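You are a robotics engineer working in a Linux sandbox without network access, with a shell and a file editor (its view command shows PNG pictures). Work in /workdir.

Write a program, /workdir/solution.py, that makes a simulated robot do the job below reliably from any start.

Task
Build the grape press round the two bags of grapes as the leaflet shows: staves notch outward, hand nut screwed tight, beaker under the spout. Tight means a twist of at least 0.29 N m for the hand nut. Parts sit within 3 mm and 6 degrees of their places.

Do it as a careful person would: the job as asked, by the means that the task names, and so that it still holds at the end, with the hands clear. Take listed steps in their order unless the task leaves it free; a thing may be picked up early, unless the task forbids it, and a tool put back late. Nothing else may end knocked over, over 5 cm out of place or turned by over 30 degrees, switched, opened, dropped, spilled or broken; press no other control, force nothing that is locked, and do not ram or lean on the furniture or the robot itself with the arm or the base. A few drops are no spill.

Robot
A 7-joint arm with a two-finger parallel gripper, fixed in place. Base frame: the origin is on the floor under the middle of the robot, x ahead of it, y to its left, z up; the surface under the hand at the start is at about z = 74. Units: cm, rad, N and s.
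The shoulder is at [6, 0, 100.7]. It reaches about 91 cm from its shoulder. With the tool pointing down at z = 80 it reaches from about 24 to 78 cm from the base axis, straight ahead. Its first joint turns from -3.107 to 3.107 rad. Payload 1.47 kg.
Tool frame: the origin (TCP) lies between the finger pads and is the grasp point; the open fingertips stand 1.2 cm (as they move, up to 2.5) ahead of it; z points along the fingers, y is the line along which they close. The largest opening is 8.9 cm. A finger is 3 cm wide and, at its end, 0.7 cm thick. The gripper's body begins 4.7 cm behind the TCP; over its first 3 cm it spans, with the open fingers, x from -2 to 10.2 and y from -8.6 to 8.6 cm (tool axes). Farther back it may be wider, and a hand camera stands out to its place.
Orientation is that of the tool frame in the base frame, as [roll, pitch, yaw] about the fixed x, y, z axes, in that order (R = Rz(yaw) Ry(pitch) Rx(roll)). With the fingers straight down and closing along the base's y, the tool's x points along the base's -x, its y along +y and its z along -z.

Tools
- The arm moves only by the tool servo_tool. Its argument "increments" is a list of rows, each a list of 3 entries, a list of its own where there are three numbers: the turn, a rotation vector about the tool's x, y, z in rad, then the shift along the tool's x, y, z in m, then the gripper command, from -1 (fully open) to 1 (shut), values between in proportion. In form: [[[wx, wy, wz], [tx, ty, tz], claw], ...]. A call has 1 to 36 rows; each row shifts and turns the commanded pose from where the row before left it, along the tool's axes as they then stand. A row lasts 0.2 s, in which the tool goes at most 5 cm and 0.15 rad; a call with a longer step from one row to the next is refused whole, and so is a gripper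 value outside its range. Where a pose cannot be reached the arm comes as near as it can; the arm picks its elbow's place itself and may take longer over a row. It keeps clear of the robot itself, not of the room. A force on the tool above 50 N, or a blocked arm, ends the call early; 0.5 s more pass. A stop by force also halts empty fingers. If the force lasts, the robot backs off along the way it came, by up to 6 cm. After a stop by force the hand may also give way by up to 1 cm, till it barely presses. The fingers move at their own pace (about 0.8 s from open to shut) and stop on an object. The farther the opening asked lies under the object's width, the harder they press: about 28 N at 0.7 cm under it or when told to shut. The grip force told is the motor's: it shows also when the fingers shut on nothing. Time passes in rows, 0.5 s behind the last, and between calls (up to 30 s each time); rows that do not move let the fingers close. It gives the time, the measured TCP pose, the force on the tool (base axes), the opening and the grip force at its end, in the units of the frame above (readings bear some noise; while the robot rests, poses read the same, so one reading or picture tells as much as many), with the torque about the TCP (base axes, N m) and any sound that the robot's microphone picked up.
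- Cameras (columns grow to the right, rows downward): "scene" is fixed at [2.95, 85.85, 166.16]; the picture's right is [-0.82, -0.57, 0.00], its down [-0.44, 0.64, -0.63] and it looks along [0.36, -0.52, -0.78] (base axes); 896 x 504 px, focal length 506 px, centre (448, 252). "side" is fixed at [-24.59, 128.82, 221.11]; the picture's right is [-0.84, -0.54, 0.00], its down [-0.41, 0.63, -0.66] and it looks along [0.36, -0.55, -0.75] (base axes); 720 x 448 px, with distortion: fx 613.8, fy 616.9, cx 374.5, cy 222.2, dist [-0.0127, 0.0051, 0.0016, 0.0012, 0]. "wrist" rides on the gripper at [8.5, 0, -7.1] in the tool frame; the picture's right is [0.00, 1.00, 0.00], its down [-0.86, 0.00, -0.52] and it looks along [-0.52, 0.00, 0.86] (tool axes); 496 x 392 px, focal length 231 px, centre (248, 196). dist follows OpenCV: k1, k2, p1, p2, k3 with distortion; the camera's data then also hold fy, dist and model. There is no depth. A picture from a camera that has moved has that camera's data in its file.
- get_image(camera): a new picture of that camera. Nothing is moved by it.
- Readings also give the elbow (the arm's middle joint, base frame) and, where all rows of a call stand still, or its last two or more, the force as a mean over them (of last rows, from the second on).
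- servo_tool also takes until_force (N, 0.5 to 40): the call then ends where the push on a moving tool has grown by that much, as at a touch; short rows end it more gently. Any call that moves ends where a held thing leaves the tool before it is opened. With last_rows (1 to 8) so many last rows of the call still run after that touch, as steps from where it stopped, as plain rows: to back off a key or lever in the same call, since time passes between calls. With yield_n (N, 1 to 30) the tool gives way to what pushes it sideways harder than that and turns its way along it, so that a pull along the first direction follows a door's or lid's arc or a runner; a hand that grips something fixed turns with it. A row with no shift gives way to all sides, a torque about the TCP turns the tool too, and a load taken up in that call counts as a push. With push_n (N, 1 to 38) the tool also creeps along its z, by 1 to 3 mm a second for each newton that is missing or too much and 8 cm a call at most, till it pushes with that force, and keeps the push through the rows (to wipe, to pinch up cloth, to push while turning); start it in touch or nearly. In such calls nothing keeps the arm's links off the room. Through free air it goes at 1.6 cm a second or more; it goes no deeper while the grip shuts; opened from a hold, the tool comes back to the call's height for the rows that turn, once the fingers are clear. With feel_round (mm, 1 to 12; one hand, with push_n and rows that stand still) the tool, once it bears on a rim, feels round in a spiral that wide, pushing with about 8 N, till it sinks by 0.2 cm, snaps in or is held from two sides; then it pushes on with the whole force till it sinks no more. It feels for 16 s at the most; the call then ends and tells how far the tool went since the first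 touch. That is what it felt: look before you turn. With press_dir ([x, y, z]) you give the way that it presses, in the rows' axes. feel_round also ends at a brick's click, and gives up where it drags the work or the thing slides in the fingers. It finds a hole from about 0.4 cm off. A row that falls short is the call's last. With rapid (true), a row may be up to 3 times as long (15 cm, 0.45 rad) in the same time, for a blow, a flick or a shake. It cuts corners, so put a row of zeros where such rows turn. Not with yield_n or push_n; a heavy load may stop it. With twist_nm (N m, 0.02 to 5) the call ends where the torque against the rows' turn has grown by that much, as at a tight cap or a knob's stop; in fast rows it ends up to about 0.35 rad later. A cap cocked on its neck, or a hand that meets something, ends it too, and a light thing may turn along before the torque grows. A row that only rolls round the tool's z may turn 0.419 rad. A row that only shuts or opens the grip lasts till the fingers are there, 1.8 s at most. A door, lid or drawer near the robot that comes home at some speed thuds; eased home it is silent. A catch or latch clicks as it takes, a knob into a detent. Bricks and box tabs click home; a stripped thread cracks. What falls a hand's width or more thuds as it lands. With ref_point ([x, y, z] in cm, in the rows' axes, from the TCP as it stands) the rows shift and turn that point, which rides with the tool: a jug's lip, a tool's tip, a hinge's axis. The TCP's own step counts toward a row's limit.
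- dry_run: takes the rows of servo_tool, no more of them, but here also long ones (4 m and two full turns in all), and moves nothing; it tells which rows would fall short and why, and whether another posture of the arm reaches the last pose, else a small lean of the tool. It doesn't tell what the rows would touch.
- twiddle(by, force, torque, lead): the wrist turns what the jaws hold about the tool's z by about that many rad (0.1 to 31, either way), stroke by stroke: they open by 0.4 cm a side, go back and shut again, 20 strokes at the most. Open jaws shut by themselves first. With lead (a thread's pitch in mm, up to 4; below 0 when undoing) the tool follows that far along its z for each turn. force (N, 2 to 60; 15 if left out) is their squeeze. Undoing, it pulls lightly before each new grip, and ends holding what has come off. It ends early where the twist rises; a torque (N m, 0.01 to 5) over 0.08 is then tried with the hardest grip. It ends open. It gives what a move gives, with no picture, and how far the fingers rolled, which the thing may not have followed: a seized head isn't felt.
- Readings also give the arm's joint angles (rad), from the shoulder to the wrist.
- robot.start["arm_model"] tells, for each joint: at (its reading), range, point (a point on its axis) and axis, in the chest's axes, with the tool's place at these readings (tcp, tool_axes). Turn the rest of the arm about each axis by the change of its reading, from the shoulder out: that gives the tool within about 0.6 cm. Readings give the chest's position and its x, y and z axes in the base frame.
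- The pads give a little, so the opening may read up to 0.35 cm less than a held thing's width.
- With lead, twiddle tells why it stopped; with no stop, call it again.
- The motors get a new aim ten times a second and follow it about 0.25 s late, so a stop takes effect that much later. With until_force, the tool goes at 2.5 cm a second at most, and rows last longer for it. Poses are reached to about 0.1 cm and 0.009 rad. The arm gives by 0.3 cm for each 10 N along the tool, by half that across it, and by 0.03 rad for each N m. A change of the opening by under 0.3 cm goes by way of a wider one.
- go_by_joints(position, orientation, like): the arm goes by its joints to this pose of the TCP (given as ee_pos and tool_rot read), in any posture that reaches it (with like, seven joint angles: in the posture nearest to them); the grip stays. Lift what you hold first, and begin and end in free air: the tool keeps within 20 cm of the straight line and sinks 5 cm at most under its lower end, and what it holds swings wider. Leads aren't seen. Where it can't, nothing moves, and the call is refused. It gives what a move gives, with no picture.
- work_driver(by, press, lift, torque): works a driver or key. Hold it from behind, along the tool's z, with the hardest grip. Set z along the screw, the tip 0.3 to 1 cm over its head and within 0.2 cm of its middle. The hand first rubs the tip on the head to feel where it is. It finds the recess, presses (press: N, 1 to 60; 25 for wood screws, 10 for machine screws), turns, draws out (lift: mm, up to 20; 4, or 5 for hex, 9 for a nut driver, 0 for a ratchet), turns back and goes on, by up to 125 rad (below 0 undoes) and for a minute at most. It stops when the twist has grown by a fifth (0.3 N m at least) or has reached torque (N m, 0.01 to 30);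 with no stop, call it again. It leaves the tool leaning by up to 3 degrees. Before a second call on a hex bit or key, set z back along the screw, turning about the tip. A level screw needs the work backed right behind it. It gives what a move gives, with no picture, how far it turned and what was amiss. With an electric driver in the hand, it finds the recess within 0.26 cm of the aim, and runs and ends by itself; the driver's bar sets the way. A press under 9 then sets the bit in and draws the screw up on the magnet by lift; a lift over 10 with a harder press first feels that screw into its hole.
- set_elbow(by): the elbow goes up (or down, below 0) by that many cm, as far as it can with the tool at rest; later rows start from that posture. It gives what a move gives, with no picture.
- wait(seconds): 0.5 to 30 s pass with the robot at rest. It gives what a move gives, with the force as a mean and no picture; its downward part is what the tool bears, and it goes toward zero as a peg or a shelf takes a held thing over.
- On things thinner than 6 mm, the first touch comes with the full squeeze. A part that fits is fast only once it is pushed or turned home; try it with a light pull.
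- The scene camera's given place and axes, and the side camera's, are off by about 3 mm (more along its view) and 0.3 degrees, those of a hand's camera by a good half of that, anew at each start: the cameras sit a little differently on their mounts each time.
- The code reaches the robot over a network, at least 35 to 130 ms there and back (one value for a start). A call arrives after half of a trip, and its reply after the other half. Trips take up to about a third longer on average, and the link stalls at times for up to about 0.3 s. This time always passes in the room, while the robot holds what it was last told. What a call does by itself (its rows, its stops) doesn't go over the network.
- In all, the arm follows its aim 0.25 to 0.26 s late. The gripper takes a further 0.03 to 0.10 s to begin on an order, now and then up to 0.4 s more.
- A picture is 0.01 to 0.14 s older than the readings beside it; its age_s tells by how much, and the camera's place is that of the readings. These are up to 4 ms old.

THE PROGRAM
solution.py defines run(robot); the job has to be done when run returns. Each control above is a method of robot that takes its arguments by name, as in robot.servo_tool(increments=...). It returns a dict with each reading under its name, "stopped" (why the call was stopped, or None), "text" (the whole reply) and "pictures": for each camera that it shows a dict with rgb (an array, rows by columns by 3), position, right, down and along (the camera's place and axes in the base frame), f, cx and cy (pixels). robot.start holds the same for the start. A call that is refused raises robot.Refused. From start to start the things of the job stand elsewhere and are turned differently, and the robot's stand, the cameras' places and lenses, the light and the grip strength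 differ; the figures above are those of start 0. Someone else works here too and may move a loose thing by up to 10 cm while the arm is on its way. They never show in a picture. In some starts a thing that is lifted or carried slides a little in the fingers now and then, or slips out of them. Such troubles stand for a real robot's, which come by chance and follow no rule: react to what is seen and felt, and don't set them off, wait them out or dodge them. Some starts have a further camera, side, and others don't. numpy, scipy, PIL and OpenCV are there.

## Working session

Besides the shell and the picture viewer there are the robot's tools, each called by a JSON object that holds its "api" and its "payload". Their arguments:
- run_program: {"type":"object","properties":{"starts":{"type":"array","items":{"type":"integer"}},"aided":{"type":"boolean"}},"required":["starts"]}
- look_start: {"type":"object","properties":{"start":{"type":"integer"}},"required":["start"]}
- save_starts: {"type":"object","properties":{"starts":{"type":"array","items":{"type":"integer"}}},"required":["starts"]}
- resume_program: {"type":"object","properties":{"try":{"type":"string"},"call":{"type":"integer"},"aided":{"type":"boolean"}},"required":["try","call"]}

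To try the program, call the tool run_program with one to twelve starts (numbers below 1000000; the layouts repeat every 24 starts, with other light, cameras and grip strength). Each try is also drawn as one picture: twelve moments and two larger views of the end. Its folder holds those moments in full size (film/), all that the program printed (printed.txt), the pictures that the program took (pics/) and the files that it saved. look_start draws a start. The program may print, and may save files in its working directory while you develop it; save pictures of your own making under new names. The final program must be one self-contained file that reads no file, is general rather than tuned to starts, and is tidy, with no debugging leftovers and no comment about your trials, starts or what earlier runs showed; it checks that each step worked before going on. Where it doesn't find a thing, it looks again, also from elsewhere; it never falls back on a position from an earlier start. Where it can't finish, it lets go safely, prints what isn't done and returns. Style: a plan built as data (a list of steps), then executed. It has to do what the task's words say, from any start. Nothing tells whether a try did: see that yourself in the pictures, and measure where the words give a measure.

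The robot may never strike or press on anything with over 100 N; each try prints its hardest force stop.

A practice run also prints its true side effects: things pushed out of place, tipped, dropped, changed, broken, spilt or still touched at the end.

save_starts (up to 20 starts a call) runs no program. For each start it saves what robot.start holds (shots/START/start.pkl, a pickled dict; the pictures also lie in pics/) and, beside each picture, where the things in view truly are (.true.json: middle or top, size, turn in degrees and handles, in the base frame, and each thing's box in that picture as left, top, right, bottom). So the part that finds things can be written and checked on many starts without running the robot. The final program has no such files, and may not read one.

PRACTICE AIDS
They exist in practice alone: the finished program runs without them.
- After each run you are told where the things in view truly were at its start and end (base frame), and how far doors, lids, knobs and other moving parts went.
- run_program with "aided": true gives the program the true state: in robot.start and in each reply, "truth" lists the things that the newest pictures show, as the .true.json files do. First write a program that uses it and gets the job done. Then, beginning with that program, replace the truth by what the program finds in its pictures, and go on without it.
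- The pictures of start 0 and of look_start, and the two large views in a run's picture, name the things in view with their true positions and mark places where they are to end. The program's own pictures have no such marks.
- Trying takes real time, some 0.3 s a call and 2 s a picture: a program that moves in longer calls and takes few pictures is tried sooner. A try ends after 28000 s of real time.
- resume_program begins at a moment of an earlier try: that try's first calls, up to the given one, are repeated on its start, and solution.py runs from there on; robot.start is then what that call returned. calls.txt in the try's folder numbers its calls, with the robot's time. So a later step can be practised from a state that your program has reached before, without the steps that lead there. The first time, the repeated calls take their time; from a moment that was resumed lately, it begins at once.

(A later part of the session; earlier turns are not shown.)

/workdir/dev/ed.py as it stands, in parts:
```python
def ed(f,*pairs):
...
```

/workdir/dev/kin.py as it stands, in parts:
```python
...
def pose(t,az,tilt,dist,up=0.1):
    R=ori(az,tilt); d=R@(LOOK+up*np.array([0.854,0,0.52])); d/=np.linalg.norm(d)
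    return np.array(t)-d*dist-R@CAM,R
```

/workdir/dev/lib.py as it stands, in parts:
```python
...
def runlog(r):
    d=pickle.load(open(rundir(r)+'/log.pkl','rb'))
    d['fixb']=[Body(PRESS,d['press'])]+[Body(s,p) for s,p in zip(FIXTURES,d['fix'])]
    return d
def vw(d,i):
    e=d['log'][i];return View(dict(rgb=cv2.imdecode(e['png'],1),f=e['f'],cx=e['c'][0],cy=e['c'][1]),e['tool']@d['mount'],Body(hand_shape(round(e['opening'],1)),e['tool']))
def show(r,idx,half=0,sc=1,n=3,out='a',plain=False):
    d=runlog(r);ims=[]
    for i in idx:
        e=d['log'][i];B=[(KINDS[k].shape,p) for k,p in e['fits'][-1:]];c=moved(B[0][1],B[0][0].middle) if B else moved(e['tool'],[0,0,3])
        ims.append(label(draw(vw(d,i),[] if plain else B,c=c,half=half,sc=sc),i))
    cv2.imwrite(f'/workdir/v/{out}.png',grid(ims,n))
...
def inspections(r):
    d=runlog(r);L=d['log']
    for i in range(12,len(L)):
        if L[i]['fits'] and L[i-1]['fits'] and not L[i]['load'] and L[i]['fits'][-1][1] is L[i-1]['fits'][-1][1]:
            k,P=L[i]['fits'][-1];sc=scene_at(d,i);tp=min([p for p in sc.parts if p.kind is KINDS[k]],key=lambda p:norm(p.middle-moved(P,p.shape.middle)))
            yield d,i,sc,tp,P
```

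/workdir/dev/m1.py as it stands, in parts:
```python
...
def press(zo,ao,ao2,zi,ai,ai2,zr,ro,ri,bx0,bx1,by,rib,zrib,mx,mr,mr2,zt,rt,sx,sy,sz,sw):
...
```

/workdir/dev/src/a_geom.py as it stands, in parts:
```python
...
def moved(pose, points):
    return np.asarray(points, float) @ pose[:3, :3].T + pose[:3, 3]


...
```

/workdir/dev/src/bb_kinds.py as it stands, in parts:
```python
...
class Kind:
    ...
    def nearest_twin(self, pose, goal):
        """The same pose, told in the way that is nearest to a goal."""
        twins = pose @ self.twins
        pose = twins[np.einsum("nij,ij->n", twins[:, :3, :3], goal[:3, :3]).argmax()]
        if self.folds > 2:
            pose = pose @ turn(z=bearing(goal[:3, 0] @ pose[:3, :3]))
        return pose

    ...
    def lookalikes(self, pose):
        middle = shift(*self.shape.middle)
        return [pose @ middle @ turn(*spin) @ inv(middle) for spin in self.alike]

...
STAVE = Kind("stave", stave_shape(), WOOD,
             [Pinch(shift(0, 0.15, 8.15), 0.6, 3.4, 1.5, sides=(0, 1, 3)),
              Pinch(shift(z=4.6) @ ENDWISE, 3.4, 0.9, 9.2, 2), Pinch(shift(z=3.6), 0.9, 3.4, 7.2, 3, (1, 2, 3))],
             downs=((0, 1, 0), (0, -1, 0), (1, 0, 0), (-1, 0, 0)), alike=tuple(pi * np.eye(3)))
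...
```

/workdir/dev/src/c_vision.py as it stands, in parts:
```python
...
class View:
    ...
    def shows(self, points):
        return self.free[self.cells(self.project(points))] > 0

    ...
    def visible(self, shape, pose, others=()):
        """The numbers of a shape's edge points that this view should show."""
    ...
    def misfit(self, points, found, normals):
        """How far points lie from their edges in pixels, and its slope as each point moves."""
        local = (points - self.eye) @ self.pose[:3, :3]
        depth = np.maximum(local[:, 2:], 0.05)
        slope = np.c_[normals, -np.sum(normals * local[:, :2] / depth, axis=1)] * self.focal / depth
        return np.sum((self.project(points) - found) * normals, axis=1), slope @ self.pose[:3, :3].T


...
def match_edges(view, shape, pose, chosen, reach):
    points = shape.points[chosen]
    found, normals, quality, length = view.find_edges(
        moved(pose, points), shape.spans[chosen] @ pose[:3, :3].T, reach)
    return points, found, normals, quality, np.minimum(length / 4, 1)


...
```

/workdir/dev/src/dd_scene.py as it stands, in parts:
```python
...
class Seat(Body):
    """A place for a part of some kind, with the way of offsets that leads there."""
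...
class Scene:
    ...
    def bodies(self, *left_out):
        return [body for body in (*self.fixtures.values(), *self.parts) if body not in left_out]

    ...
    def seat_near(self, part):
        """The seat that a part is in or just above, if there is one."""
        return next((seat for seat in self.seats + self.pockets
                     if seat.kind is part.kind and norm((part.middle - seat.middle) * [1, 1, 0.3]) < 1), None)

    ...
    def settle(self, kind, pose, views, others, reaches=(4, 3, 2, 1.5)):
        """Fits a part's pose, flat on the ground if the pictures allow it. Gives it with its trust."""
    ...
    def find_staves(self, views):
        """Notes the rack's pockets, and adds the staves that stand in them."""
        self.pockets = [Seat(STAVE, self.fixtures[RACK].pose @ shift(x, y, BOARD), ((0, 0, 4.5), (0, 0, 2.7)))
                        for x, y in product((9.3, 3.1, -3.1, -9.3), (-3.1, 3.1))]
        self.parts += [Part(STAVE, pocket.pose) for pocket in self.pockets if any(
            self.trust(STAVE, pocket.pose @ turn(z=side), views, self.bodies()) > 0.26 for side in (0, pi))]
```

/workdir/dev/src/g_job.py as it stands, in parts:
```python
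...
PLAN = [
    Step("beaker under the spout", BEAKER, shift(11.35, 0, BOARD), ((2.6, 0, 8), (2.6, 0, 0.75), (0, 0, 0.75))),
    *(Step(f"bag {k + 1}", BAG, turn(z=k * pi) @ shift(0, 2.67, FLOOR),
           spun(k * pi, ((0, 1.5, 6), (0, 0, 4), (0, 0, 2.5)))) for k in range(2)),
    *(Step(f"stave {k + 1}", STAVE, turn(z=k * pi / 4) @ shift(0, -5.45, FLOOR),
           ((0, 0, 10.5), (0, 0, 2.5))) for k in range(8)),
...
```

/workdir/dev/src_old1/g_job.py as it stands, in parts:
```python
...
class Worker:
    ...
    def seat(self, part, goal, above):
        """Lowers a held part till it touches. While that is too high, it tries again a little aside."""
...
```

```bash
cd /workdir/dev; cat lib.py mock.py debug.py drop.py ed.py mk.sh mkr.py sm.sh lg.sh; echo ------; cat t15.py t16.py
```

```text
from u import *
import time,sys
for _f in sorted(glob.glob('/workdir/dev/src/*.py')): exec(compile(open(_f).read(),_f,'exec'))
def draw(v,bodies,c=None,half=80,sc=4,col=(0,255,0),others=()):
    if half:
        c=v.project(moved(bodies[0][1],bodies[0][0].middle) if c is None else c); x0,y0=np.round(c-half).astype(int); size=(int(2*half*sc),)*2
    else: x0=y0=0; size=tuple(np.int32(v.size*sc))
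    M=np.float32([[sc,0,-x0*sc],[0,sc,-y0*sc]]); im=cv2.warpAffine(v.rgb[:,:,::-1],M,size,flags=cv2.INTER_CUBIC)
    for s,T in bodies:
        for p in v.project(moved(T,s.points[v.visible(s,T,others)])): cv2.circle(im,tuple(np.int32((p-[x0,y0])*sc*16)),16 if sc>2 else 8,col,-1,cv2.LINE_AA,4)
    return im
def survey(s):
    d=pickle.load(open(glob.glob(f'/workdir/runs/00[89]_start{s}/survey.pkl')[0],'rb'))
    d['V']=[View(p,T@d['mount'],Body(hand_shape(round(o,1)),T)) for p,T,o in d['log']]
    d['S']=View(d['scene'],camera_pose(d['scene']))
    return d
KINDS={k.name:k for k in (BEAKER,BAG,STAVE,HOOP,PLATE,BLOCK,DISC,WASHER,NUT)}
KINDS['plate']=PLATE
NAME={'juice beaker':'beaker','bag of grapes':'bag','half round plate':'half plate','press block':'block','basket stave':'stave','basket hoop':'hoop'}
def truepose(t):
    k=KINDS[NAME[t['name']]];return k,shift(*t['centre'])@turn(z=np.radians(t['yaw']))@shift(*-k.shape.middle)
def label(im,s): cv2.putText(im,str(s),(2,14),0,.45,(255,255,0)); return im
def rundir(r): return sorted(glob.glob(f'/workdir/runs/*_start{r}' if isinstance(r,int) else f'/workdir/runs/{r}*'))[-1]
def runlog(r):
    d=pickle.load(open(rundir(r)+'/log.pkl','rb'))
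    d['fixb']=[Body(PRESS,d['press'])]+[Body(s,p) for s,p in zip(FIXTURES,d['fix'])]
    return d
def vw(d,i):
    e=d['log'][i];return View(dict(rgb=cv2.imdecode(e['png'],1),f=e['f'],cx=e['c'][0],cy=e['c'][1]),e['tool']@d['mount'],Body(hand_shape(round(e['opening'],1)),e['tool']))
def show(r,idx,half=0,sc=1,n=3,out='a',plain=False):
    d=runlog(r);ims=[]
    for i in idx:
        e=d['log'][i];B=[(KINDS[k].shape,p) for k,p in e['fits'][-1:]];c=moved(B[0][1],B[0][0].middle) if B else moved(e['tool'],[0,0,3])
        ims.append(label(draw(vw(d,i),[] if plain else B,c=c,half=half,sc=sc),i))
    cv2.imwrite(f'/workdir/v/{out}.png',grid(ims,n))
from scipy.spatial import cKDTree
def mfit(make,par,sets,free=None,reaches=(3,2,2,1.5,1.5,1,1)):
    """sets: list of [pose,views,others,leeway]; shared params"""
    par=dict(par);free=free or list(par);m=len(free)
    for reach in reaches:
        s=make(**par);dP=[];f=lambda s:np.c_[s.points,np.abs(unit(s.spans))*2]
        for k in free:
            s2=make(**{**par,k:par[k]+0.003});d=s2.points[cKDTree(f(s2)).query(f(s))[1]]-s.points;t=unit(s.spans);d-=t*(d*t).sum(1)[:,None];d[norm(d,axis=1)>.03]=0;dP.append(d/.003)
        HH=np.eye(m)*30;gg=np.zeros(m);keep=[];E=[0,0]
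        for S in sets:
            T,views,others,lee=S;H=np.diag(np.r_[1/np.square(lee),np.zeros(m)]);g=np.zeros(6+m)
            for v in views:
                c=v.visible(s,T,others)
                if not len(c):continue
                pts,found,nr,q,sh=match_edges(v,s,T,c,reach);Wp=moved(T,pts);e,sl=v.misfit(Wp,found,nr)
                J=np.c_[slopes_in(T,Wp,sl),np.array([((d[c]@T[:3,:3].T)*sl).sum(1) for d in dP]).T]
                w=q*sh/(1+(e/(.5*reach))**2);H+=J.T@(J*w[:,None]);g+=J.T@(w*e);E[0]+=(w*e*e).sum();E[1]+=w.sum()
            K=H[6:,:6]@inv(H[:6,:6]);HH+=H[6:,6:]-K@H[:6,6:];gg+=g[6:]-K@g[:6];keep.append((H,g))
        d=-np.linalg.solve(HH,gg)
        for S,(H,g) in zip(sets,keep): S[0]=S[0]@screw(-np.linalg.solve(H[:6,:6],g[:6]+H[:6,6:]@d))
        for k,x in zip(free,d):par[k]+=x
    s=make(**par);print({k:round(float(v),3) for k,v in par.items()},'rms %.2f'%np.sqrt(E[0]/E[1]),'sup %.2f'%np.mean([support(s,S[0],S[1],S[2]) for S in sets]))
    return par
def scene_at(d,i):
    sc=Scene(d['press'])
    for s,p in zip(FIXTURES,d['fix']): sc.fixtures[s]=Body(s,p)
    sc.parts=[Part(KINDS[k],p) for k,p in d['log'][i]['parts']]
    return sc
def seats(w):
    sc=w.scene;sc.find_staves([])
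    for s in w.plan: s.seat=Seat(s.kind,sc.press@s.place,np.array(s.way)@sc.press[:3,:3].T);sc.seats.append(s.seat)
def inspections(r):
    d=runlog(r);L=d['log']
    for i in range(12,len(L)):
        if L[i]['fits'] and L[i-1]['fits'] and not L[i]['load'] and L[i]['fits'][-1][1] is L[i-1]['fits'][-1][1]:
            k,P=L[i]['fits'][-1];sc=scene_at(d,i);tp=min([p for p in sc.parts if p.kind is KINDS[k]],key=lambda p:norm(p.middle-moved(P,p.shape.middle)))
            yield d,i,sc,tp,P
# kinematic mock of the robot; vision replaced by truth after the survey
from lib import *
import traceback
F=pickle.load(open('fix.pkl','rb'))
class Mock:
    class Refused(Exception): pass
    def __init__(s,n,drops={}):
        s.start=start(n%24);s.d=survey(n);s.arm=Arm(s);s.pose=s.arm.pose;s.j=s.arm.joints;s.o=8.9;s.held=None;s.n=0;s.drops=dict(drops)
        s.sc=Scene(s.d['press'])
        for k,sh in (('rack',RACK),('tray',TRAY),('leaf',LEAFLET)): s.sc.fixtures[sh]=Body(sh,F[n][k])
        s.sc.parts=[Part(KINDS[k],p) for k,p in pickle.load(open(f'/tmp/parts{n}.pkl','rb'))]
    def rep(s,st=None):
        s.n+=1
        return {'ee_pos':s.pose[:3,3],'tool_rot':Rotation.from_matrix(s.pose[:3,:3]).as_euler('xyz'),'joint angles':s.j,'opening':s.o,'ft_force':[0,0,0],'stopped':st}
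    def set(s,p):
        s.pose=p
        if s.held: s.held.pose=p@s.rel
    def go_by_joints(s,position,orientation,like):
        p=shift(*position);p[:3,:3]=Rotation.from_euler('xyz',orientation).as_matrix();s.set(p);s.j=np.array(like)
        if s.held and s.held.kind.name in s.drops:
            s.held.pose=s.drops.pop(s.held.kind.name)(s);s.held=None;s.o=0;return s.rep('the held thing left the tool')
        return s.rep()
    def release(s):
        p=s.held;s.held=None
        if p.lowest<TABLE+4:
            flat=p.pose[:3,:3]@p.kind.nearest_down(p.pose);m=p.middle;ax=np.cross(flat,[0,0,-1])
            p.pose=shift(*m)@turn(*unit(ax)*np.arccos(min(1,-flat[2])))@shift(*-m)@p.pose
            p.pose=shift(z=s.sc.ground(m[None])[0]-p.lowest)@p.pose
    def servo_tool(s,increments,until_force=None):
        st=None
        for w,t,c in increments:
            o=(1-c)/2*s.arm.widest;new=s.pose@shift(*np.array(t)*100)@turn(*w)
            if s.held and until_force and norm(t)<.0016 and new[2,3]<s.pose[2,3]-.05 and len(increments)>4:
                b=Body(s.held.shape,new@s.rel);gs=[s.sc.press@x.place for x in PLAN if x.kind is s.held.kind]
                gs=[g for g in gs if norm((moved(g,b.shape.middle)-b.middle)[:2])<.5]
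                z=gs[0][2,3]+(1.05 if s.held.kind is NUT else 0) if gs else s.sc.ground(b.middle[None])[0]
                if b.lowest<z: s.set(shift(z=z-b.lowest)@new);st='touch';break
            s.set(new)
            if s.held and o>s.o+.1: s.release()
            if not s.held:
                if o<.01:
                    for p in s.sc.parts:
                        g=np.array(list(product(np.linspace(-1.5,1.5,13),np.arange(-s.o/2,s.o/2,.04),np.linspace(-3.5,0,15))));
                        for _ in range(2):
                            pts=g+[0,0,fingertip(o)];i=p.shape.distance(moved(inv(p.pose)@s.pose,pts))<0 if norm(p.middle-s.pose[:3,3])<12 else np.zeros(1,bool)
                            if i.any(): o=np.ptp(pts[i,1]);s.held=p;s.rel=inv(s.pose)@p.pose
                        if s.held: break
                s.o=o
        s.j=s.arm.solve(s.pose)[0][0]
        return s.rep(st)
    def twiddle(s,by,**k):
        if by>0: s.set(shift(z=-1.05)@s.pose);s.held=None;s.o+=.8;return s.rep('the twist at the wrist rose to the torque asked for')
        s.set(shift(z=1.05)@s.pose);return s.rep()
M=[None];real={k:getattr(Scene,k) for k in ('settle','trust','stirred')};rsl=Worker.spot_lost
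def near(kind,pose):
    c=[p for p in M[0].sc.parts if p.kind is kind and norm(p.middle-moved(pose,kind.shape.middle))<1.5]
    return (kind.nearest_twin(c[0].pose,pose),.7) if c else (pose,.1)
class FV:
    def __init__(s,w): s.eye=(w.arm.pose@w.mount)[:3,3]
def spot(w,views,place=None):
    for p in M[0].sc.parts:
        ks=[k for k,_ in w.lost]
        if p.kind in ks and all(norm(p.middle-q.middle)>.5 for q in w.scene.parts): w.scene.parts.append(Part(p.kind,p.pose));del w.lost[ks.index(p.kind)]
def held(w,part):
    if M[0].held: part.pose=part.kind.nearest_twin(M[0].rel,part.pose)
    return .7
Scene.settle=lambda s,kind,pose,*a:near(kind,pose);Scene.trust=lambda s,kind,pose,*a:near(kind,pose)[1];Scene.stirred=lambda *a:False
Worker.spot_lost=spot;Worker.see_held=held
Worker.snap=lambda w:M[0].d['V'].pop(0) if M[0].d['V'] else FV(w)
def quick(n,drops={},upto=None):
    m=M[0]=Mock(n,drops);m.d['V']=[];w=Worker(m,[copy(x) for x in PLAN]);w.scene=Scene(m.sc.press);w.scene.fixtures=m.sc.fixtures
    used=[];seats(w)
    for st in w.plan:
        if st.title==upto or upto is None: break
        p=[p for p in m.sc.parts if p.kind is st.kind and p not in used][0];p.pose=m.sc.press@st.place;used.append(p)
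    w.scene.parts=[Part(p.kind,p.pose) for p in m.sc.parts]
    for st,p in zip(w.plan,used): st.part=w.scene.parts[m.sc.parts.index(p)]
    return m,w
if __name__=='__main__':
  for n in map(int,sys.argv[1:]):
    t=time.time();M[0]=Mock(n);print('start',n)
    try: run(M[0])
    except Exception: print(traceback.format_exc())
    print(n,'calls',M[0].n,'cpu',round(time.time()-t),flush=True)


# ======== development harness
import pickle, time, traceback
np.set_printoptions(precision=2, suppress=True, linewidth=200)
LOG=[]; W=[None]; NC=[0]
def fmt(T):
    w=W[0]
    if w and w.scene: T=inv(w.scene.press)@T
    return "[%.2f %.2f %.2f] u%.0f,%.0f%s y%.1f"%(*T[:3,3],*T[:2,2]*1000,'' if T[2,2]>0 else 'v',np.degrees(bearing(T[:,0])))
def wrapm(cls,name,after=None,before=None):
    if not hasattr(cls,name): return
    f=getattr(cls,name)
    def g(self,*a,**k):
        b=before(self,*a,**k) if before else None
        r=f(self,*a,**k)
        if after: after(self,r,b,*a,**k)
        return r
    setattr(cls,name,g)
def _snap(self,v,b):
    NC[0]+=1
    LOG.append(dict(lost=[(k.name,p) for k,p in self.lost],png=cv2.imencode('.png',v.rgb)[1],f=v.focal,c=v.centre+.5,cam=v.pose,tool=self.arm.pose,opening=self.arm.opening,fits=[],
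        parts=[(p.kind.name,p.pose) for p in self.scene.parts] if self.scene else [],load=[(p.kind.name,p.pose) for p in self.load]))
    print(f"  #{NC[0]} PIC {len(LOG)-1}")
wrapm(Worker,'snap',_snap)
wrapm(Worker,'__init__',lambda self,r,b,*a:W.__setitem__(0,self))
def _call(self,r,b,tool,**k):
    NC[0]+=1; rp=self.reply; k=dict(k); n=len(k.pop('increments',[])); [k.pop(x,0) for x in ('position','like','orientation')]
    ld=W[0].load if W[0] else []
    extra={x:rp[x] for x in rp if not x.startswith('stopped') and x not in ('time_s','ee_pos','tool_rot','ft_force','wrist_torque','opening','finger_force','joint angles','elbow','chest position','chest axes','stopped','text','pictures','truth','mean force',"joints allow a turn about the tool's z of")}
    print(f"  #{NC[0]} {tool[:5]}{n or ''} {' '.join(f'{a[0]}{b}' for a,b in k.items())} t{rp['time_s']:.0f} {'L' if ld else 'T'}{fmt(self.pose@ld[0].pose if ld else self.pose)} F{self.force} o{self.opening} {'STOP '+r.replace('the force on the tool changed by as much as was asked','touch').split('; the commanded')[0] if r else ''} {extra or ''}")
wrapm(Arm,'call',_call)
def _held(self,r,b,part,*a,**k):
    LOG[-1]['fits'].append((part.kind.name,self.arm.pose@part.pose))
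    print(f"    held: change {unscrew(shift(z=-1.5)@part.pose@inv(b)@shift(z=1.5)).round(3).tolist()} {r} {fmt(self.arm.pose@part.pose)}")
wrapm(Worker,'see_held',_held,lambda self,part,*a,**k:part.pose)
def _exam(self,r,b,part,views):
    for e in LOG[-len(views):]: e['fits'].append((part.kind.name,part.pose))
    print(f"    examine {part.kind.name}: {fmt(part.pose)} trust {r:.2f} moved {np.array(apart(b,part.pose))} each {np.array([self.trust(part.kind,part.pose,[v],self.bodies(part)) for v in views])}")
wrapm(Scene,'examine',_exam,lambda self,part,views:part.pose)
wrapm(Scene,'stirred',lambda self,r,b,part,views:r and print('    STIRRED',part.kind.name,fmt(part.pose)))
wrapm(Scene,'find_parts',lambda self,r,b,*a,**k:[print('    found',p.kind.name,fmt(p.pose),round(self.trust(p.kind,p.pose,a[3],self.bodies(p)),2)) for p in r])
wrapm(Scene,'find_staves',lambda self,r,b,*a,**k:print('    found staves',len(self.parts)))
wrapm(Worker,'pick',None,lambda self,part,start,g,v:print('    grip',part.kind.name,'w',start.widths[g],fmt(start.hold(g)[0]),'tip',moved(part.kind.grips[0][g],[0,0,fingertip(start.widths[g]-.3)]),'cost %.2f'%start.grip_cost[g],'way',start.seat.way.round(1).tolist()))
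wrapm(Worker,'put',None,lambda self,part,end,*a,**k:print('    put',part.kind.name,fmt(end.pose)))
def _do(self,step,*a,**k):
    print(f"== {step.title} /{step.attempts} (call {NC[0]}, cpu {time.process_time():.0f})")
    if self.scene and not self.load:
        STATES[NC[0]]=dict(mount=self.mount,press=self.scene.press,fix=[self.scene.fixtures[s].pose for s in FIXTURES],title=step.title,
        parts=[(p.kind.name,p.pose,[s.title for s in self.plan if s.part is p]) for p in self.scene.parts],flags=[(p.doubted,p.tight) for p in self.scene.parts],claw=self.arm.claw,aim=self.arm.aim,
        lost=[(k.name,p) for k,p in self.lost],searched=self.searched,trail=list(self.trail),shunned=list(self.scene.shunned),swing=self.swing)
STATES={}
wrapm(Worker,'attempt',None,_do)
_T=Trouble.__init__
def _tinit(self,*a): print('  !! Trouble',*a); _T(self,*a)
Trouble.__init__=_tinit
_run=run
RESUME=None
def resume(robot):
    import base64
    call,start,st=pickle.loads(base64.b64decode(RESUME)); NC[0]=call
    for k,v in start.items(): robot.start.setdefault(k,v)
    robot.start.setdefault('pictures',{})
    robot.start['pictures'].setdefault('wrist',dict(position=[0,0,0],right=[1,0,0],down=[0,1,0],along=[0,0,1]))
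    KN={s.kind.name:s.kind for s in PLAN}; KN['plate']=PLATE
    def stock(self,*a):
        self.mount=st['mount']; self.scene=Scene(st['press']); self.arm.claw=st['claw']; self.arm.aim=st['aim']
        for s,p in zip(FIXTURES,st['fix']): self.scene.fixtures[s]=Body(s,p)
        self.scene.find_staves([])
        for s in self.plan: s.seat=Seat(s.kind,st['press']@s.place,np.array(s.way)@st['press'][:3,:3].T);self.scene.seats.append(s.seat)
        for i,(k,p,titles) in enumerate(st['parts']):
            part=Part(KN[k],p); self.scene.parts.append(part)
            if 'flags' in st: part.doubted,part.tight=st['flags'][i]
            for s in self.plan:
                if s.title in titles: s.part=part
        if 'lost' in st:
            self.lost=[(KN[k],p) for k,p in st['lost']]; self.searched=st['searched']; self.trail=st['trail']; self.scene.shunned=st['shunned']; self.swing=st['swing']
    wrapm(Worker,'__init__',stock)
def run(robot):
    if RESUME: resume(robot)
    try: _run(robot)
    except Exception: print(traceback.format_exc())
    w=W[0]
    pickle.dump(dict(start={k:v for k,v in robot.start.items() if k in ('arm_model','chest position','chest axes')},log=LOG,mount=w.mount,states=STATES,press=w.scene and w.scene.press,fix=w.scene and [w.scene.fixtures[s].pose for s in FIXTURES if s in w.scene.fixtures]),open('log.pkl','wb'))
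    print(f'cpu {time.process_time():.0f}'+' '*3000)

# ---- harness: let parts go on purpose, to practise the recovery
RNG=[None]; PLANNED=[None]; DROPPED=set(); CUR=[None]; RATE={'stave':.3}
wrapm(Worker,'attempt',None,lambda self,step:CUR.__setitem__(0,step.title))
def _carry(self,part,seat,*a):
    if RNG[0] is None: RNG[0]=np.random.default_rng(int(abs(self.mount[0,3])*1e6))
    r=RNG[0]
    if CUR[0] not in DROPPED and r.random()<RATE.get(part.kind.name,.5):
        tool=None
        h=Holds(self.arm,self.scene,part,seat,False,self.width)
        if shared_grip(h,h) is None: return
        poses=route(self.arm,self.scene,shift(*seat.way[0])@h.hold(0)[0],self.load)
        if not poses: return
        DROPPED.add(CUR[0])
        J=np.vstack([self.arm.joints,self.arm.solve(poses)[0]]);P=self.arm.forward(J)[0];L=np.r_[0,np.cumsum(norm(np.diff(P[:,:3,3],axis=0),axis=1)+.1)]
        u=min(r.random()*1.15,1)*L[-1];k=min(np.searchsorted(L,u),len(L)-1)
        self.follow(poses[:k-1]+[self.arm.forward((J[k-1]+(J[k]-J[k-1])*(u-L[k-1])/(L[k]-L[k-1]))[None])[0][0]])
        print('TEST drop',part.kind.name,fmt(self.arm.pose@part.pose))
        self.arm.grip(self.width+.4);self.arm.grip(self.width+.4);self.arm.grip(0);self.expect(None)
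    DROPPED.add(CUR[0])
wrapm(Worker,'carry',None,_carry)
def ed(f,*pairs):
    p='/workdir/dev/src/'+f+'.py' if '.' not in f else '/workdir/dev/'+f;s=open(p).read()
    for a,b in zip(pairs[::2],pairs[1::2]):
        if isinstance(a,tuple):
            i=s.index(a[0]);j=s.index(a[1],i+1) if a[1] else len(s);s=s[:i]+b+s[j:]
        else:
            assert s.count(a)==1,(s.count(a),a);s=s.replace(a,b)
    open(p,'w').write(s)
cd /workdir/dev; cat src/*.py $@ > ../solution.py; python -c "compile(open('../solution.py').read(),'s','exec')"
from lib import *
import base64,os
d=runlog(sys.argv[1]); call=int(sys.argv[2]) if sys.argv[2].isdigit() else [c for c,s in d['states'].items() if s['title']==sys.argv[2]][0]
os.system('sh mk.sh debug.py '+' '.join(sys.argv[3:]))
open('../solution.py','a').write('RESUME=%r\n'%base64.b64encode(pickle.dumps((call,d['start'],d['states'][call]))))
print('resume at call',call)
# summary of runs: sh dev/sm.sh 018
for d in /workdir/runs/$1*; do echo "### $(basename $d)"; awk '/^== /{t=$0; sub(/^== /,"",t); sub(/, cpu.*/,")",t)} /!! Trouble|STIRRED|Traceback|Error|Not done|is built|^cpu|TEST/{s=$0; sub(/^ +/,"",s); sub(/ +$/,"",s); sub(/!! Trouble /,"",s); if (s==l) n++; else {if(n) print "     x" n+1; n=0; print "  " t ": " substr(s,1,150)}; l=s} /^    found/{if (t!~/^beaker.* \/1 /) print $0}' $d/printed.txt; done
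# sh dev/lg.sh 019_start26 FROMCALL TOCALL [grep pattern]
awk -v a=$2 -v b=$3 '/^ +#[0-9]+ /{n=substr($1,2)+0} n>=a&&n<=b' /workdir/runs/$1/printed.txt | grep -v '^[a-z]' | grep -E "${4:-.}" | sed -E 's/^ +//; s/ t[0-9]+ / /; s/STOP stopped in row/r/; s/: touch//; s/ +/ /g; s/, cpu [0-9]+//' | awk '/PIC/{printf "p%s ",$3; next}{print}' | cut -c1-170
------
from lib import *
ims=[]
for r in sys.argv[1:]:
    d=runlog(r);L=d['log'];rows=[]
    for i,e in enumerate(L):
        if not e['load']: g=None;continue
        k,P=e['load'][0]
        if g is None: g=P
        if k!='stave': continue
        v=vw(d,i);sc=scene_at(d,i);o=sc.bodies();tool=e['tool'];S=STAVE.shape
        pads=tool@shift(z=1.5)@turn(y=np.arctan2(-tool[2,0],-tool[2,2]));G=tool@g
        poses=pads@SLIDES@inv(pads)@G
        poses=[G,*leaders(S,poses,likeness(S,poses,[v],3),8,.5)]
        poses=[fit(S,p,[v],(5,3,2,1.5),o,(.02,.02,.1,.01,.03,.01),pads) for p in poses]
        sco=np.array([support(S,p,[v],o) for p in poses]);ch=[unscrew(inv(pads)@p@inv(G)@pads)[[2,4]] for p in poses];b=sco.argmax()
        rows.append('#%d z%.0f %.2f(%.2f,%.2f)'%(i,G[2,3]-74,sco[0],*ch[0])+(' R%.2f(%.2f,%.2f)'%(sco[b],*ch[b]) if sco[b]>1.1*sco[0] else ''))
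        if sco[b]>1.3*sco[0] or abs(ch[0][1])>.04: ims.append(label(draw(v,[(S,G)],half=70,sc=2.2),f'{r[-2:]} {i}'))
    print(r,'; '.join(rows))
cv2.imwrite('../v/a.png',grid(ims[:10],5))
from lib import *
def raw(shape,pose,views,others):
    g=t=0
    for view in views:
        chosen = view.visible(shape, pose, others)
        if len(chosen):
            points, found, normals, quality, share = match_edges(view, shape, pose, chosen, 2)
            error = view.misfit(moved(pose, points), found, normals)[0]
            g+=(share*quality*np.exp(-0.5*(error/.9)**2)).sum();t+=share.sum()
    return g,t
for r in sys.argv[1:]:
    R=[]
    for d,i,sc,tp,P in inspections(r):
        if tp.kind is not STAVE: continue
        sc.find_staves([]);sc.seats=[Seat(s.kind,sc.press@s.place,s.way) for s in PLAN];seat=sc.seat_near(tp)
        if not seat or norm(seat.middle-moved(P,tp.shape.middle))>.3: continue
        V=[vw(d,i-1),vw(d,i)];o=sc.bodies(tp);a=sc.settle(STAVE,seat.pose,V,o);F=[a]+[sc.settle(STAVE,p,V,o) for p in STAVE.lookalikes(a[0])]
        G=np.array([raw(STAVE.shape,p,V,o) for p,_ in F]);T=np.array([t for _,t in F]);m=G[:,0]/G[:,1];l=G[:,0]-.4*G[:,1]
        R.append('%s%d %.2f/%.2f/%.0f'%('p' if seat in sc.pockets else 's',i,T[0]/T[1:].max(),m[0]/m[1:].max(),l[0]-l[1:].max()))
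    print(r,'; '.join(R),flush=True)
```

```bash
cd /workdir; ls runs | tail -30; df -h . | tail -1; du -sh runs
```

```text
009_start42
009_start43
009_start44
009_start45
009_start46
009_start47
010_start39
011_start39
012_start39
013_start32
013_start36
013_start39
014_start32
015_start32
016_start29
016_start32
016_start36
016_start39
017_start26
017_start29
017_start33
017_start42
018_start26
018_start29
018_start33
018_start42
019_start26
019_start31
019_start35
019_start37
/dev/vda        252G  3.4G   78G   5% /
2.0G	runs
```

```bash
cd /workdir/dev; export OMP_NUM_THREADS=1 OPENBLAS_NUM_THREADS=1; rm -rf src_old2; cp -r src src_old2
python - <<'E'
from ed import ed
ed('c_vision',('def support(',None),'''def borne_out(shape, pose, views, others):
    """For each view, the normals and lengths of a shape's visible edges, and how well (0 to 1) each shows."""
    for view in views:
        chosen = view.visible(shape, pose, others)
        if len(chosen):
            points, found, normals, quality, share = match_edges(view, shape, pose, chosen, 2)
            error = view.misfit(moved(pose, points), found, normals)[0]
            blur = np.hypot(0.9, 0.06 * view.focal / norm(pose[:3, 3] - view.eye))
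            yield normals, share, quality * np.exp(-0.5 * (error / blur) ** 2)


def support(shape, pose, views, others=()):
    """The share of the shape's visible edges that the pictures bear out, all slants counting alike."""
    borne, total = 0.0, 1.0
    for normals, share, shown in borne_out(shape, pose, views, others):
        borne += abs(np.linalg.det(normals.T * share * shown @ normals)) ** 0.5
        total += abs(np.linalg.det(normals.T * share @ normals)) ** 0.5
    return borne / total


def evidence(shape, pose, views, others):
    """A score to tell like poses apart: edges that show count for a pose, missing ones against it."""
    return sum(share @ (shown - 0.4) for _, share, shown in borne_out(shape, pose, views, others))
''')
E
cat > t16.py <<'E'
from lib import *
R={}
for r in sys.argv[1:]:
    for d,i,sc,tp,P in inspections(r):
        K=tp.kind
        if not K.alike: continue
        sc.find_staves([]);sc.seats=[Seat(s.kind,sc.press@s.place,s.way) for s in PLAN];tp.pose=P;seat=sc.seat_near(tp)
        at=seat and norm(seat.middle-tp.middle)<.3
        V=[vw(d,i-1),vw(d,i)];o=sc.bodies(tp);a=sc.settle(K,K.nearest_twin(seat.pose,P) if at else P,V,o)
        if a[1]<.3: continue
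        F=[a]+[sc.settle(K,p,V,o) for p in K.lookalikes(a[0])]
        l=np.array([evidence(K.shape,p,V,o) for p,_ in F])
        R.setdefault((K.name,('pocket' if seat in sc.pockets else 'seat') if at else 'up' if P[2,2]>.9 else 'other'),[]).append((round(l[0]-l[1:].max()),r[1:3]+'.'+r[-2:],i))
for k,v in sorted(R.items()):
    v.sort();print(k,len(v),'median',v[len(v)//2][0],v[:9])
E
(python t16.py 016_start36 016_start39 018_start26 018_start29 018_start33 018_start42 > /tmp/a.txt 2>&1 &  python t16.py 019_start26 019_start31 019_start35 019_start37 > /tmp/b.txt 2>&1; wait); cat /tmp/a.txt; echo; cat /tmp/b.txt
```

```text
('beaker', 'seat') 7 median 22 [(13, '18.42', 183), (18, '16.36', 18), (19, '18.42', 24), (22, '18.26', 18), (28, '18.33', 28), (29, '18.29', 18), (32, '16.39', 18)]
('beaker', 'up') 9 median 44 [(37, '18.26', 12), (40, '16.39', 12), (42, '16.36', 13), (43, '16.36', 12), (44, '18.33', 22), (45, '18.42', 12), (46, '18.33', 12), (48, '18.29', 12), (50, '16.39', 13)]
('block', 'other') 4 median 39 [(29, '16.39', 145), (31, '16.36', 146), (39, '16.39', 144), (46, '16.36', 145)]
('block', 'seat') 8 median 32 [(8, '18.42', 167), (25, '16.39', 159), (28, '18.42', 159), (29, '16.39', 151), (32, '16.36', 143), (33, '18.33', 141), (37, '18.33', 149), (38, '16.36', 151)]
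('block', 'up') 10 median 20 [(7, '16.39', 137), (9, '16.39', 154), (10, '16.39', 136), (13, '18.42', 161), (19, '18.33', 134), (20, '16.36', 138), (22, '18.42', 153), (30, '18.33', 143), (33, '16.36', 137)]
('hand nut', 'other') 1 median 79 [(79, '18.26', 26)]
('hand nut', 'seat') 2 median 95 [(69, '18.42', 193), (95, '18.33', 173)]
('hand nut', 'up') 7 median 96 [(87, '18.42', 18), (94, '16.36', 169), (95, '16.39', 178), (96, '16.36', 170), (97, '18.42', 187), (101, '18.33', 167), (102, '16.39', 179)]
('stave', 'pocket') 56 median 12 [(-1, '18.29', 43), (0, '16.36', 54), (0, '18.33', 70), (1, '16.39', 86), (2, '18.26', 38), (3, '16.36', 79), (4, '16.36', 46), (4, '16.36', 72), (5, '16.39', 63)]
('stave', 'seat') 33 median 13 [(1, '18.42', 110), (4, '18.42', 81), (4, '18.42', 102), (7, '18.33', 100), (9, '18.33', 76), (10, '16.39', 100), (10, '18.33', 92), (11, '16.36', 85), (11, '18.42', 89)]
('stave', 'up') 3 median 5 [(-4, '18.29', 80), (5, '18.29', 84), (8, '18.42', 95)]

('beaker', 'other') 4 median 4 [(-4, '19.35', 138), (0, '19.35', 150), (4, '19.35', 132), (14, '19.31', 22)]
('beaker', 'seat') 6 median 21 [(-12, '19.35', 144), (20, '19.26', 18), (21, '19.31', 29), (21, '19.35', 156), (23, '19.37', 18), (26, '19.35', 18)]
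('beaker', 'up') 5 median 40 [(18, '19.35', 121), (40, '19.26', 12), (40, '19.35', 12), (41, '19.31', 12), (43, '19.37', 12)]
('block', 'seat') 2 median 18 [(12, '19.35', 396), (18, '19.35', 414)]
('block', 'up') 4 median 17 [(1, '19.35', 408), (15, '19.35', 398), (17, '19.37', 58), (22, '19.35', 390)]
('hand nut', 'seat') 2 median 91 [(87, '19.35', 448), (91, '19.35', 450)]
('hand nut', 'up') 1 median 84 [(84, '19.35', 442)]
('stave', 'other') 33 median 13 [(6, '19.26', 90), (7, '19.26', 75), (7, '19.26', 81), (8, '19.26', 69), (8, '19.26', 87), (8, '19.35', 253), (9, '19.26', 66), (9, '19.26', 93), (9, '19.26', 96)]
('stave', 'pocket') 17 median 8 [(-2, '19.35', 275), (-1, '19.26', 46), (0, '19.26', 54), (2, '19.31', 94), (5, '19.31', 53), (6, '19.35', 221), (7, '19.31', 102), (7, '19.35', 297), (8, '19.35', 212)]
('stave', 'seat') 15 median 13 [(0, '19.35', 219), (3, '19.31', 100), (5, '19.35', 210), (7, '19.35', 327), (11, '19.26', 52), (13, '19.31', 84), (13, '19.35', 178), (13, '19.35', 273), (15, '19.31', 92)]
('stave', 'up') 3 median 3 [(-8, '19.35', 289), (3, '19.35', 259), (43, '19.35', 196)]
```

```bash
cd /workdir/dev; export OMP_NUM_THREADS=1 OPENBLAS_NUM_THREADS=1; sh sm.sh 019_start31 | head -40; python - <<'E'
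from lib import *
d=runlog('019_start31');n=len(d['log']);print(n)
show('019_start31',[n-2,n-1],n=2,sc=1.5)
k,P=d['log'][n-1]['fits'][-1];print(k,(inv(d['press'])@P).round(2),moved(inv(d['press'])@P,STAVE.shape.middle), (inv(d['press'])@d['fix'][0]).round(2))
E
```

```text
### 019_start31
  beaker under the spout /1 (call 0): TEST drop beaker [31.03 3.54 9.18] u130,45 y10.8
  beaker under the spout /1 (call 0): the part slipped out of the fingers
    found beaker [32.61 4.28 3.73] u877,481 y118.7 0.72
  stave 7 /1 (call 360): TEST drop stave [-22.00 -1.67 13.18] u-37,27 y-39.6
  stave 7 /1 (call 360): the part slipped out of the fingers
    found stave [-9.78 1.61 1.27] u14,-1000 y-179.0 0.69
  stave 7 /3 (call 420): the hand cannot get at a part
     x14
  stave 7 /16 (call 479): Not done: stave 7, stave 8, hoop, half plate 1, half plate 2, block 1, block 2, disc, washer, hand nut
  stave 7 /16 (call 479): cpu 130
149
stave [[-0.88  0.47  0.01 -9.81]
 [-0.02  0.   -1.    1.59]
 [-0.47 -0.88  0.    1.27]
 [ 0.    0.    0.    1.  ]] [-9.744 -3.011  1.292] [[  1.     0.02  -0.   -25.42]
 [ -0.02   1.     0.    -9.7 ]
 [  0.    -0.     1.     0.01]
 [  0.     0.     0.     1.  ]]
```

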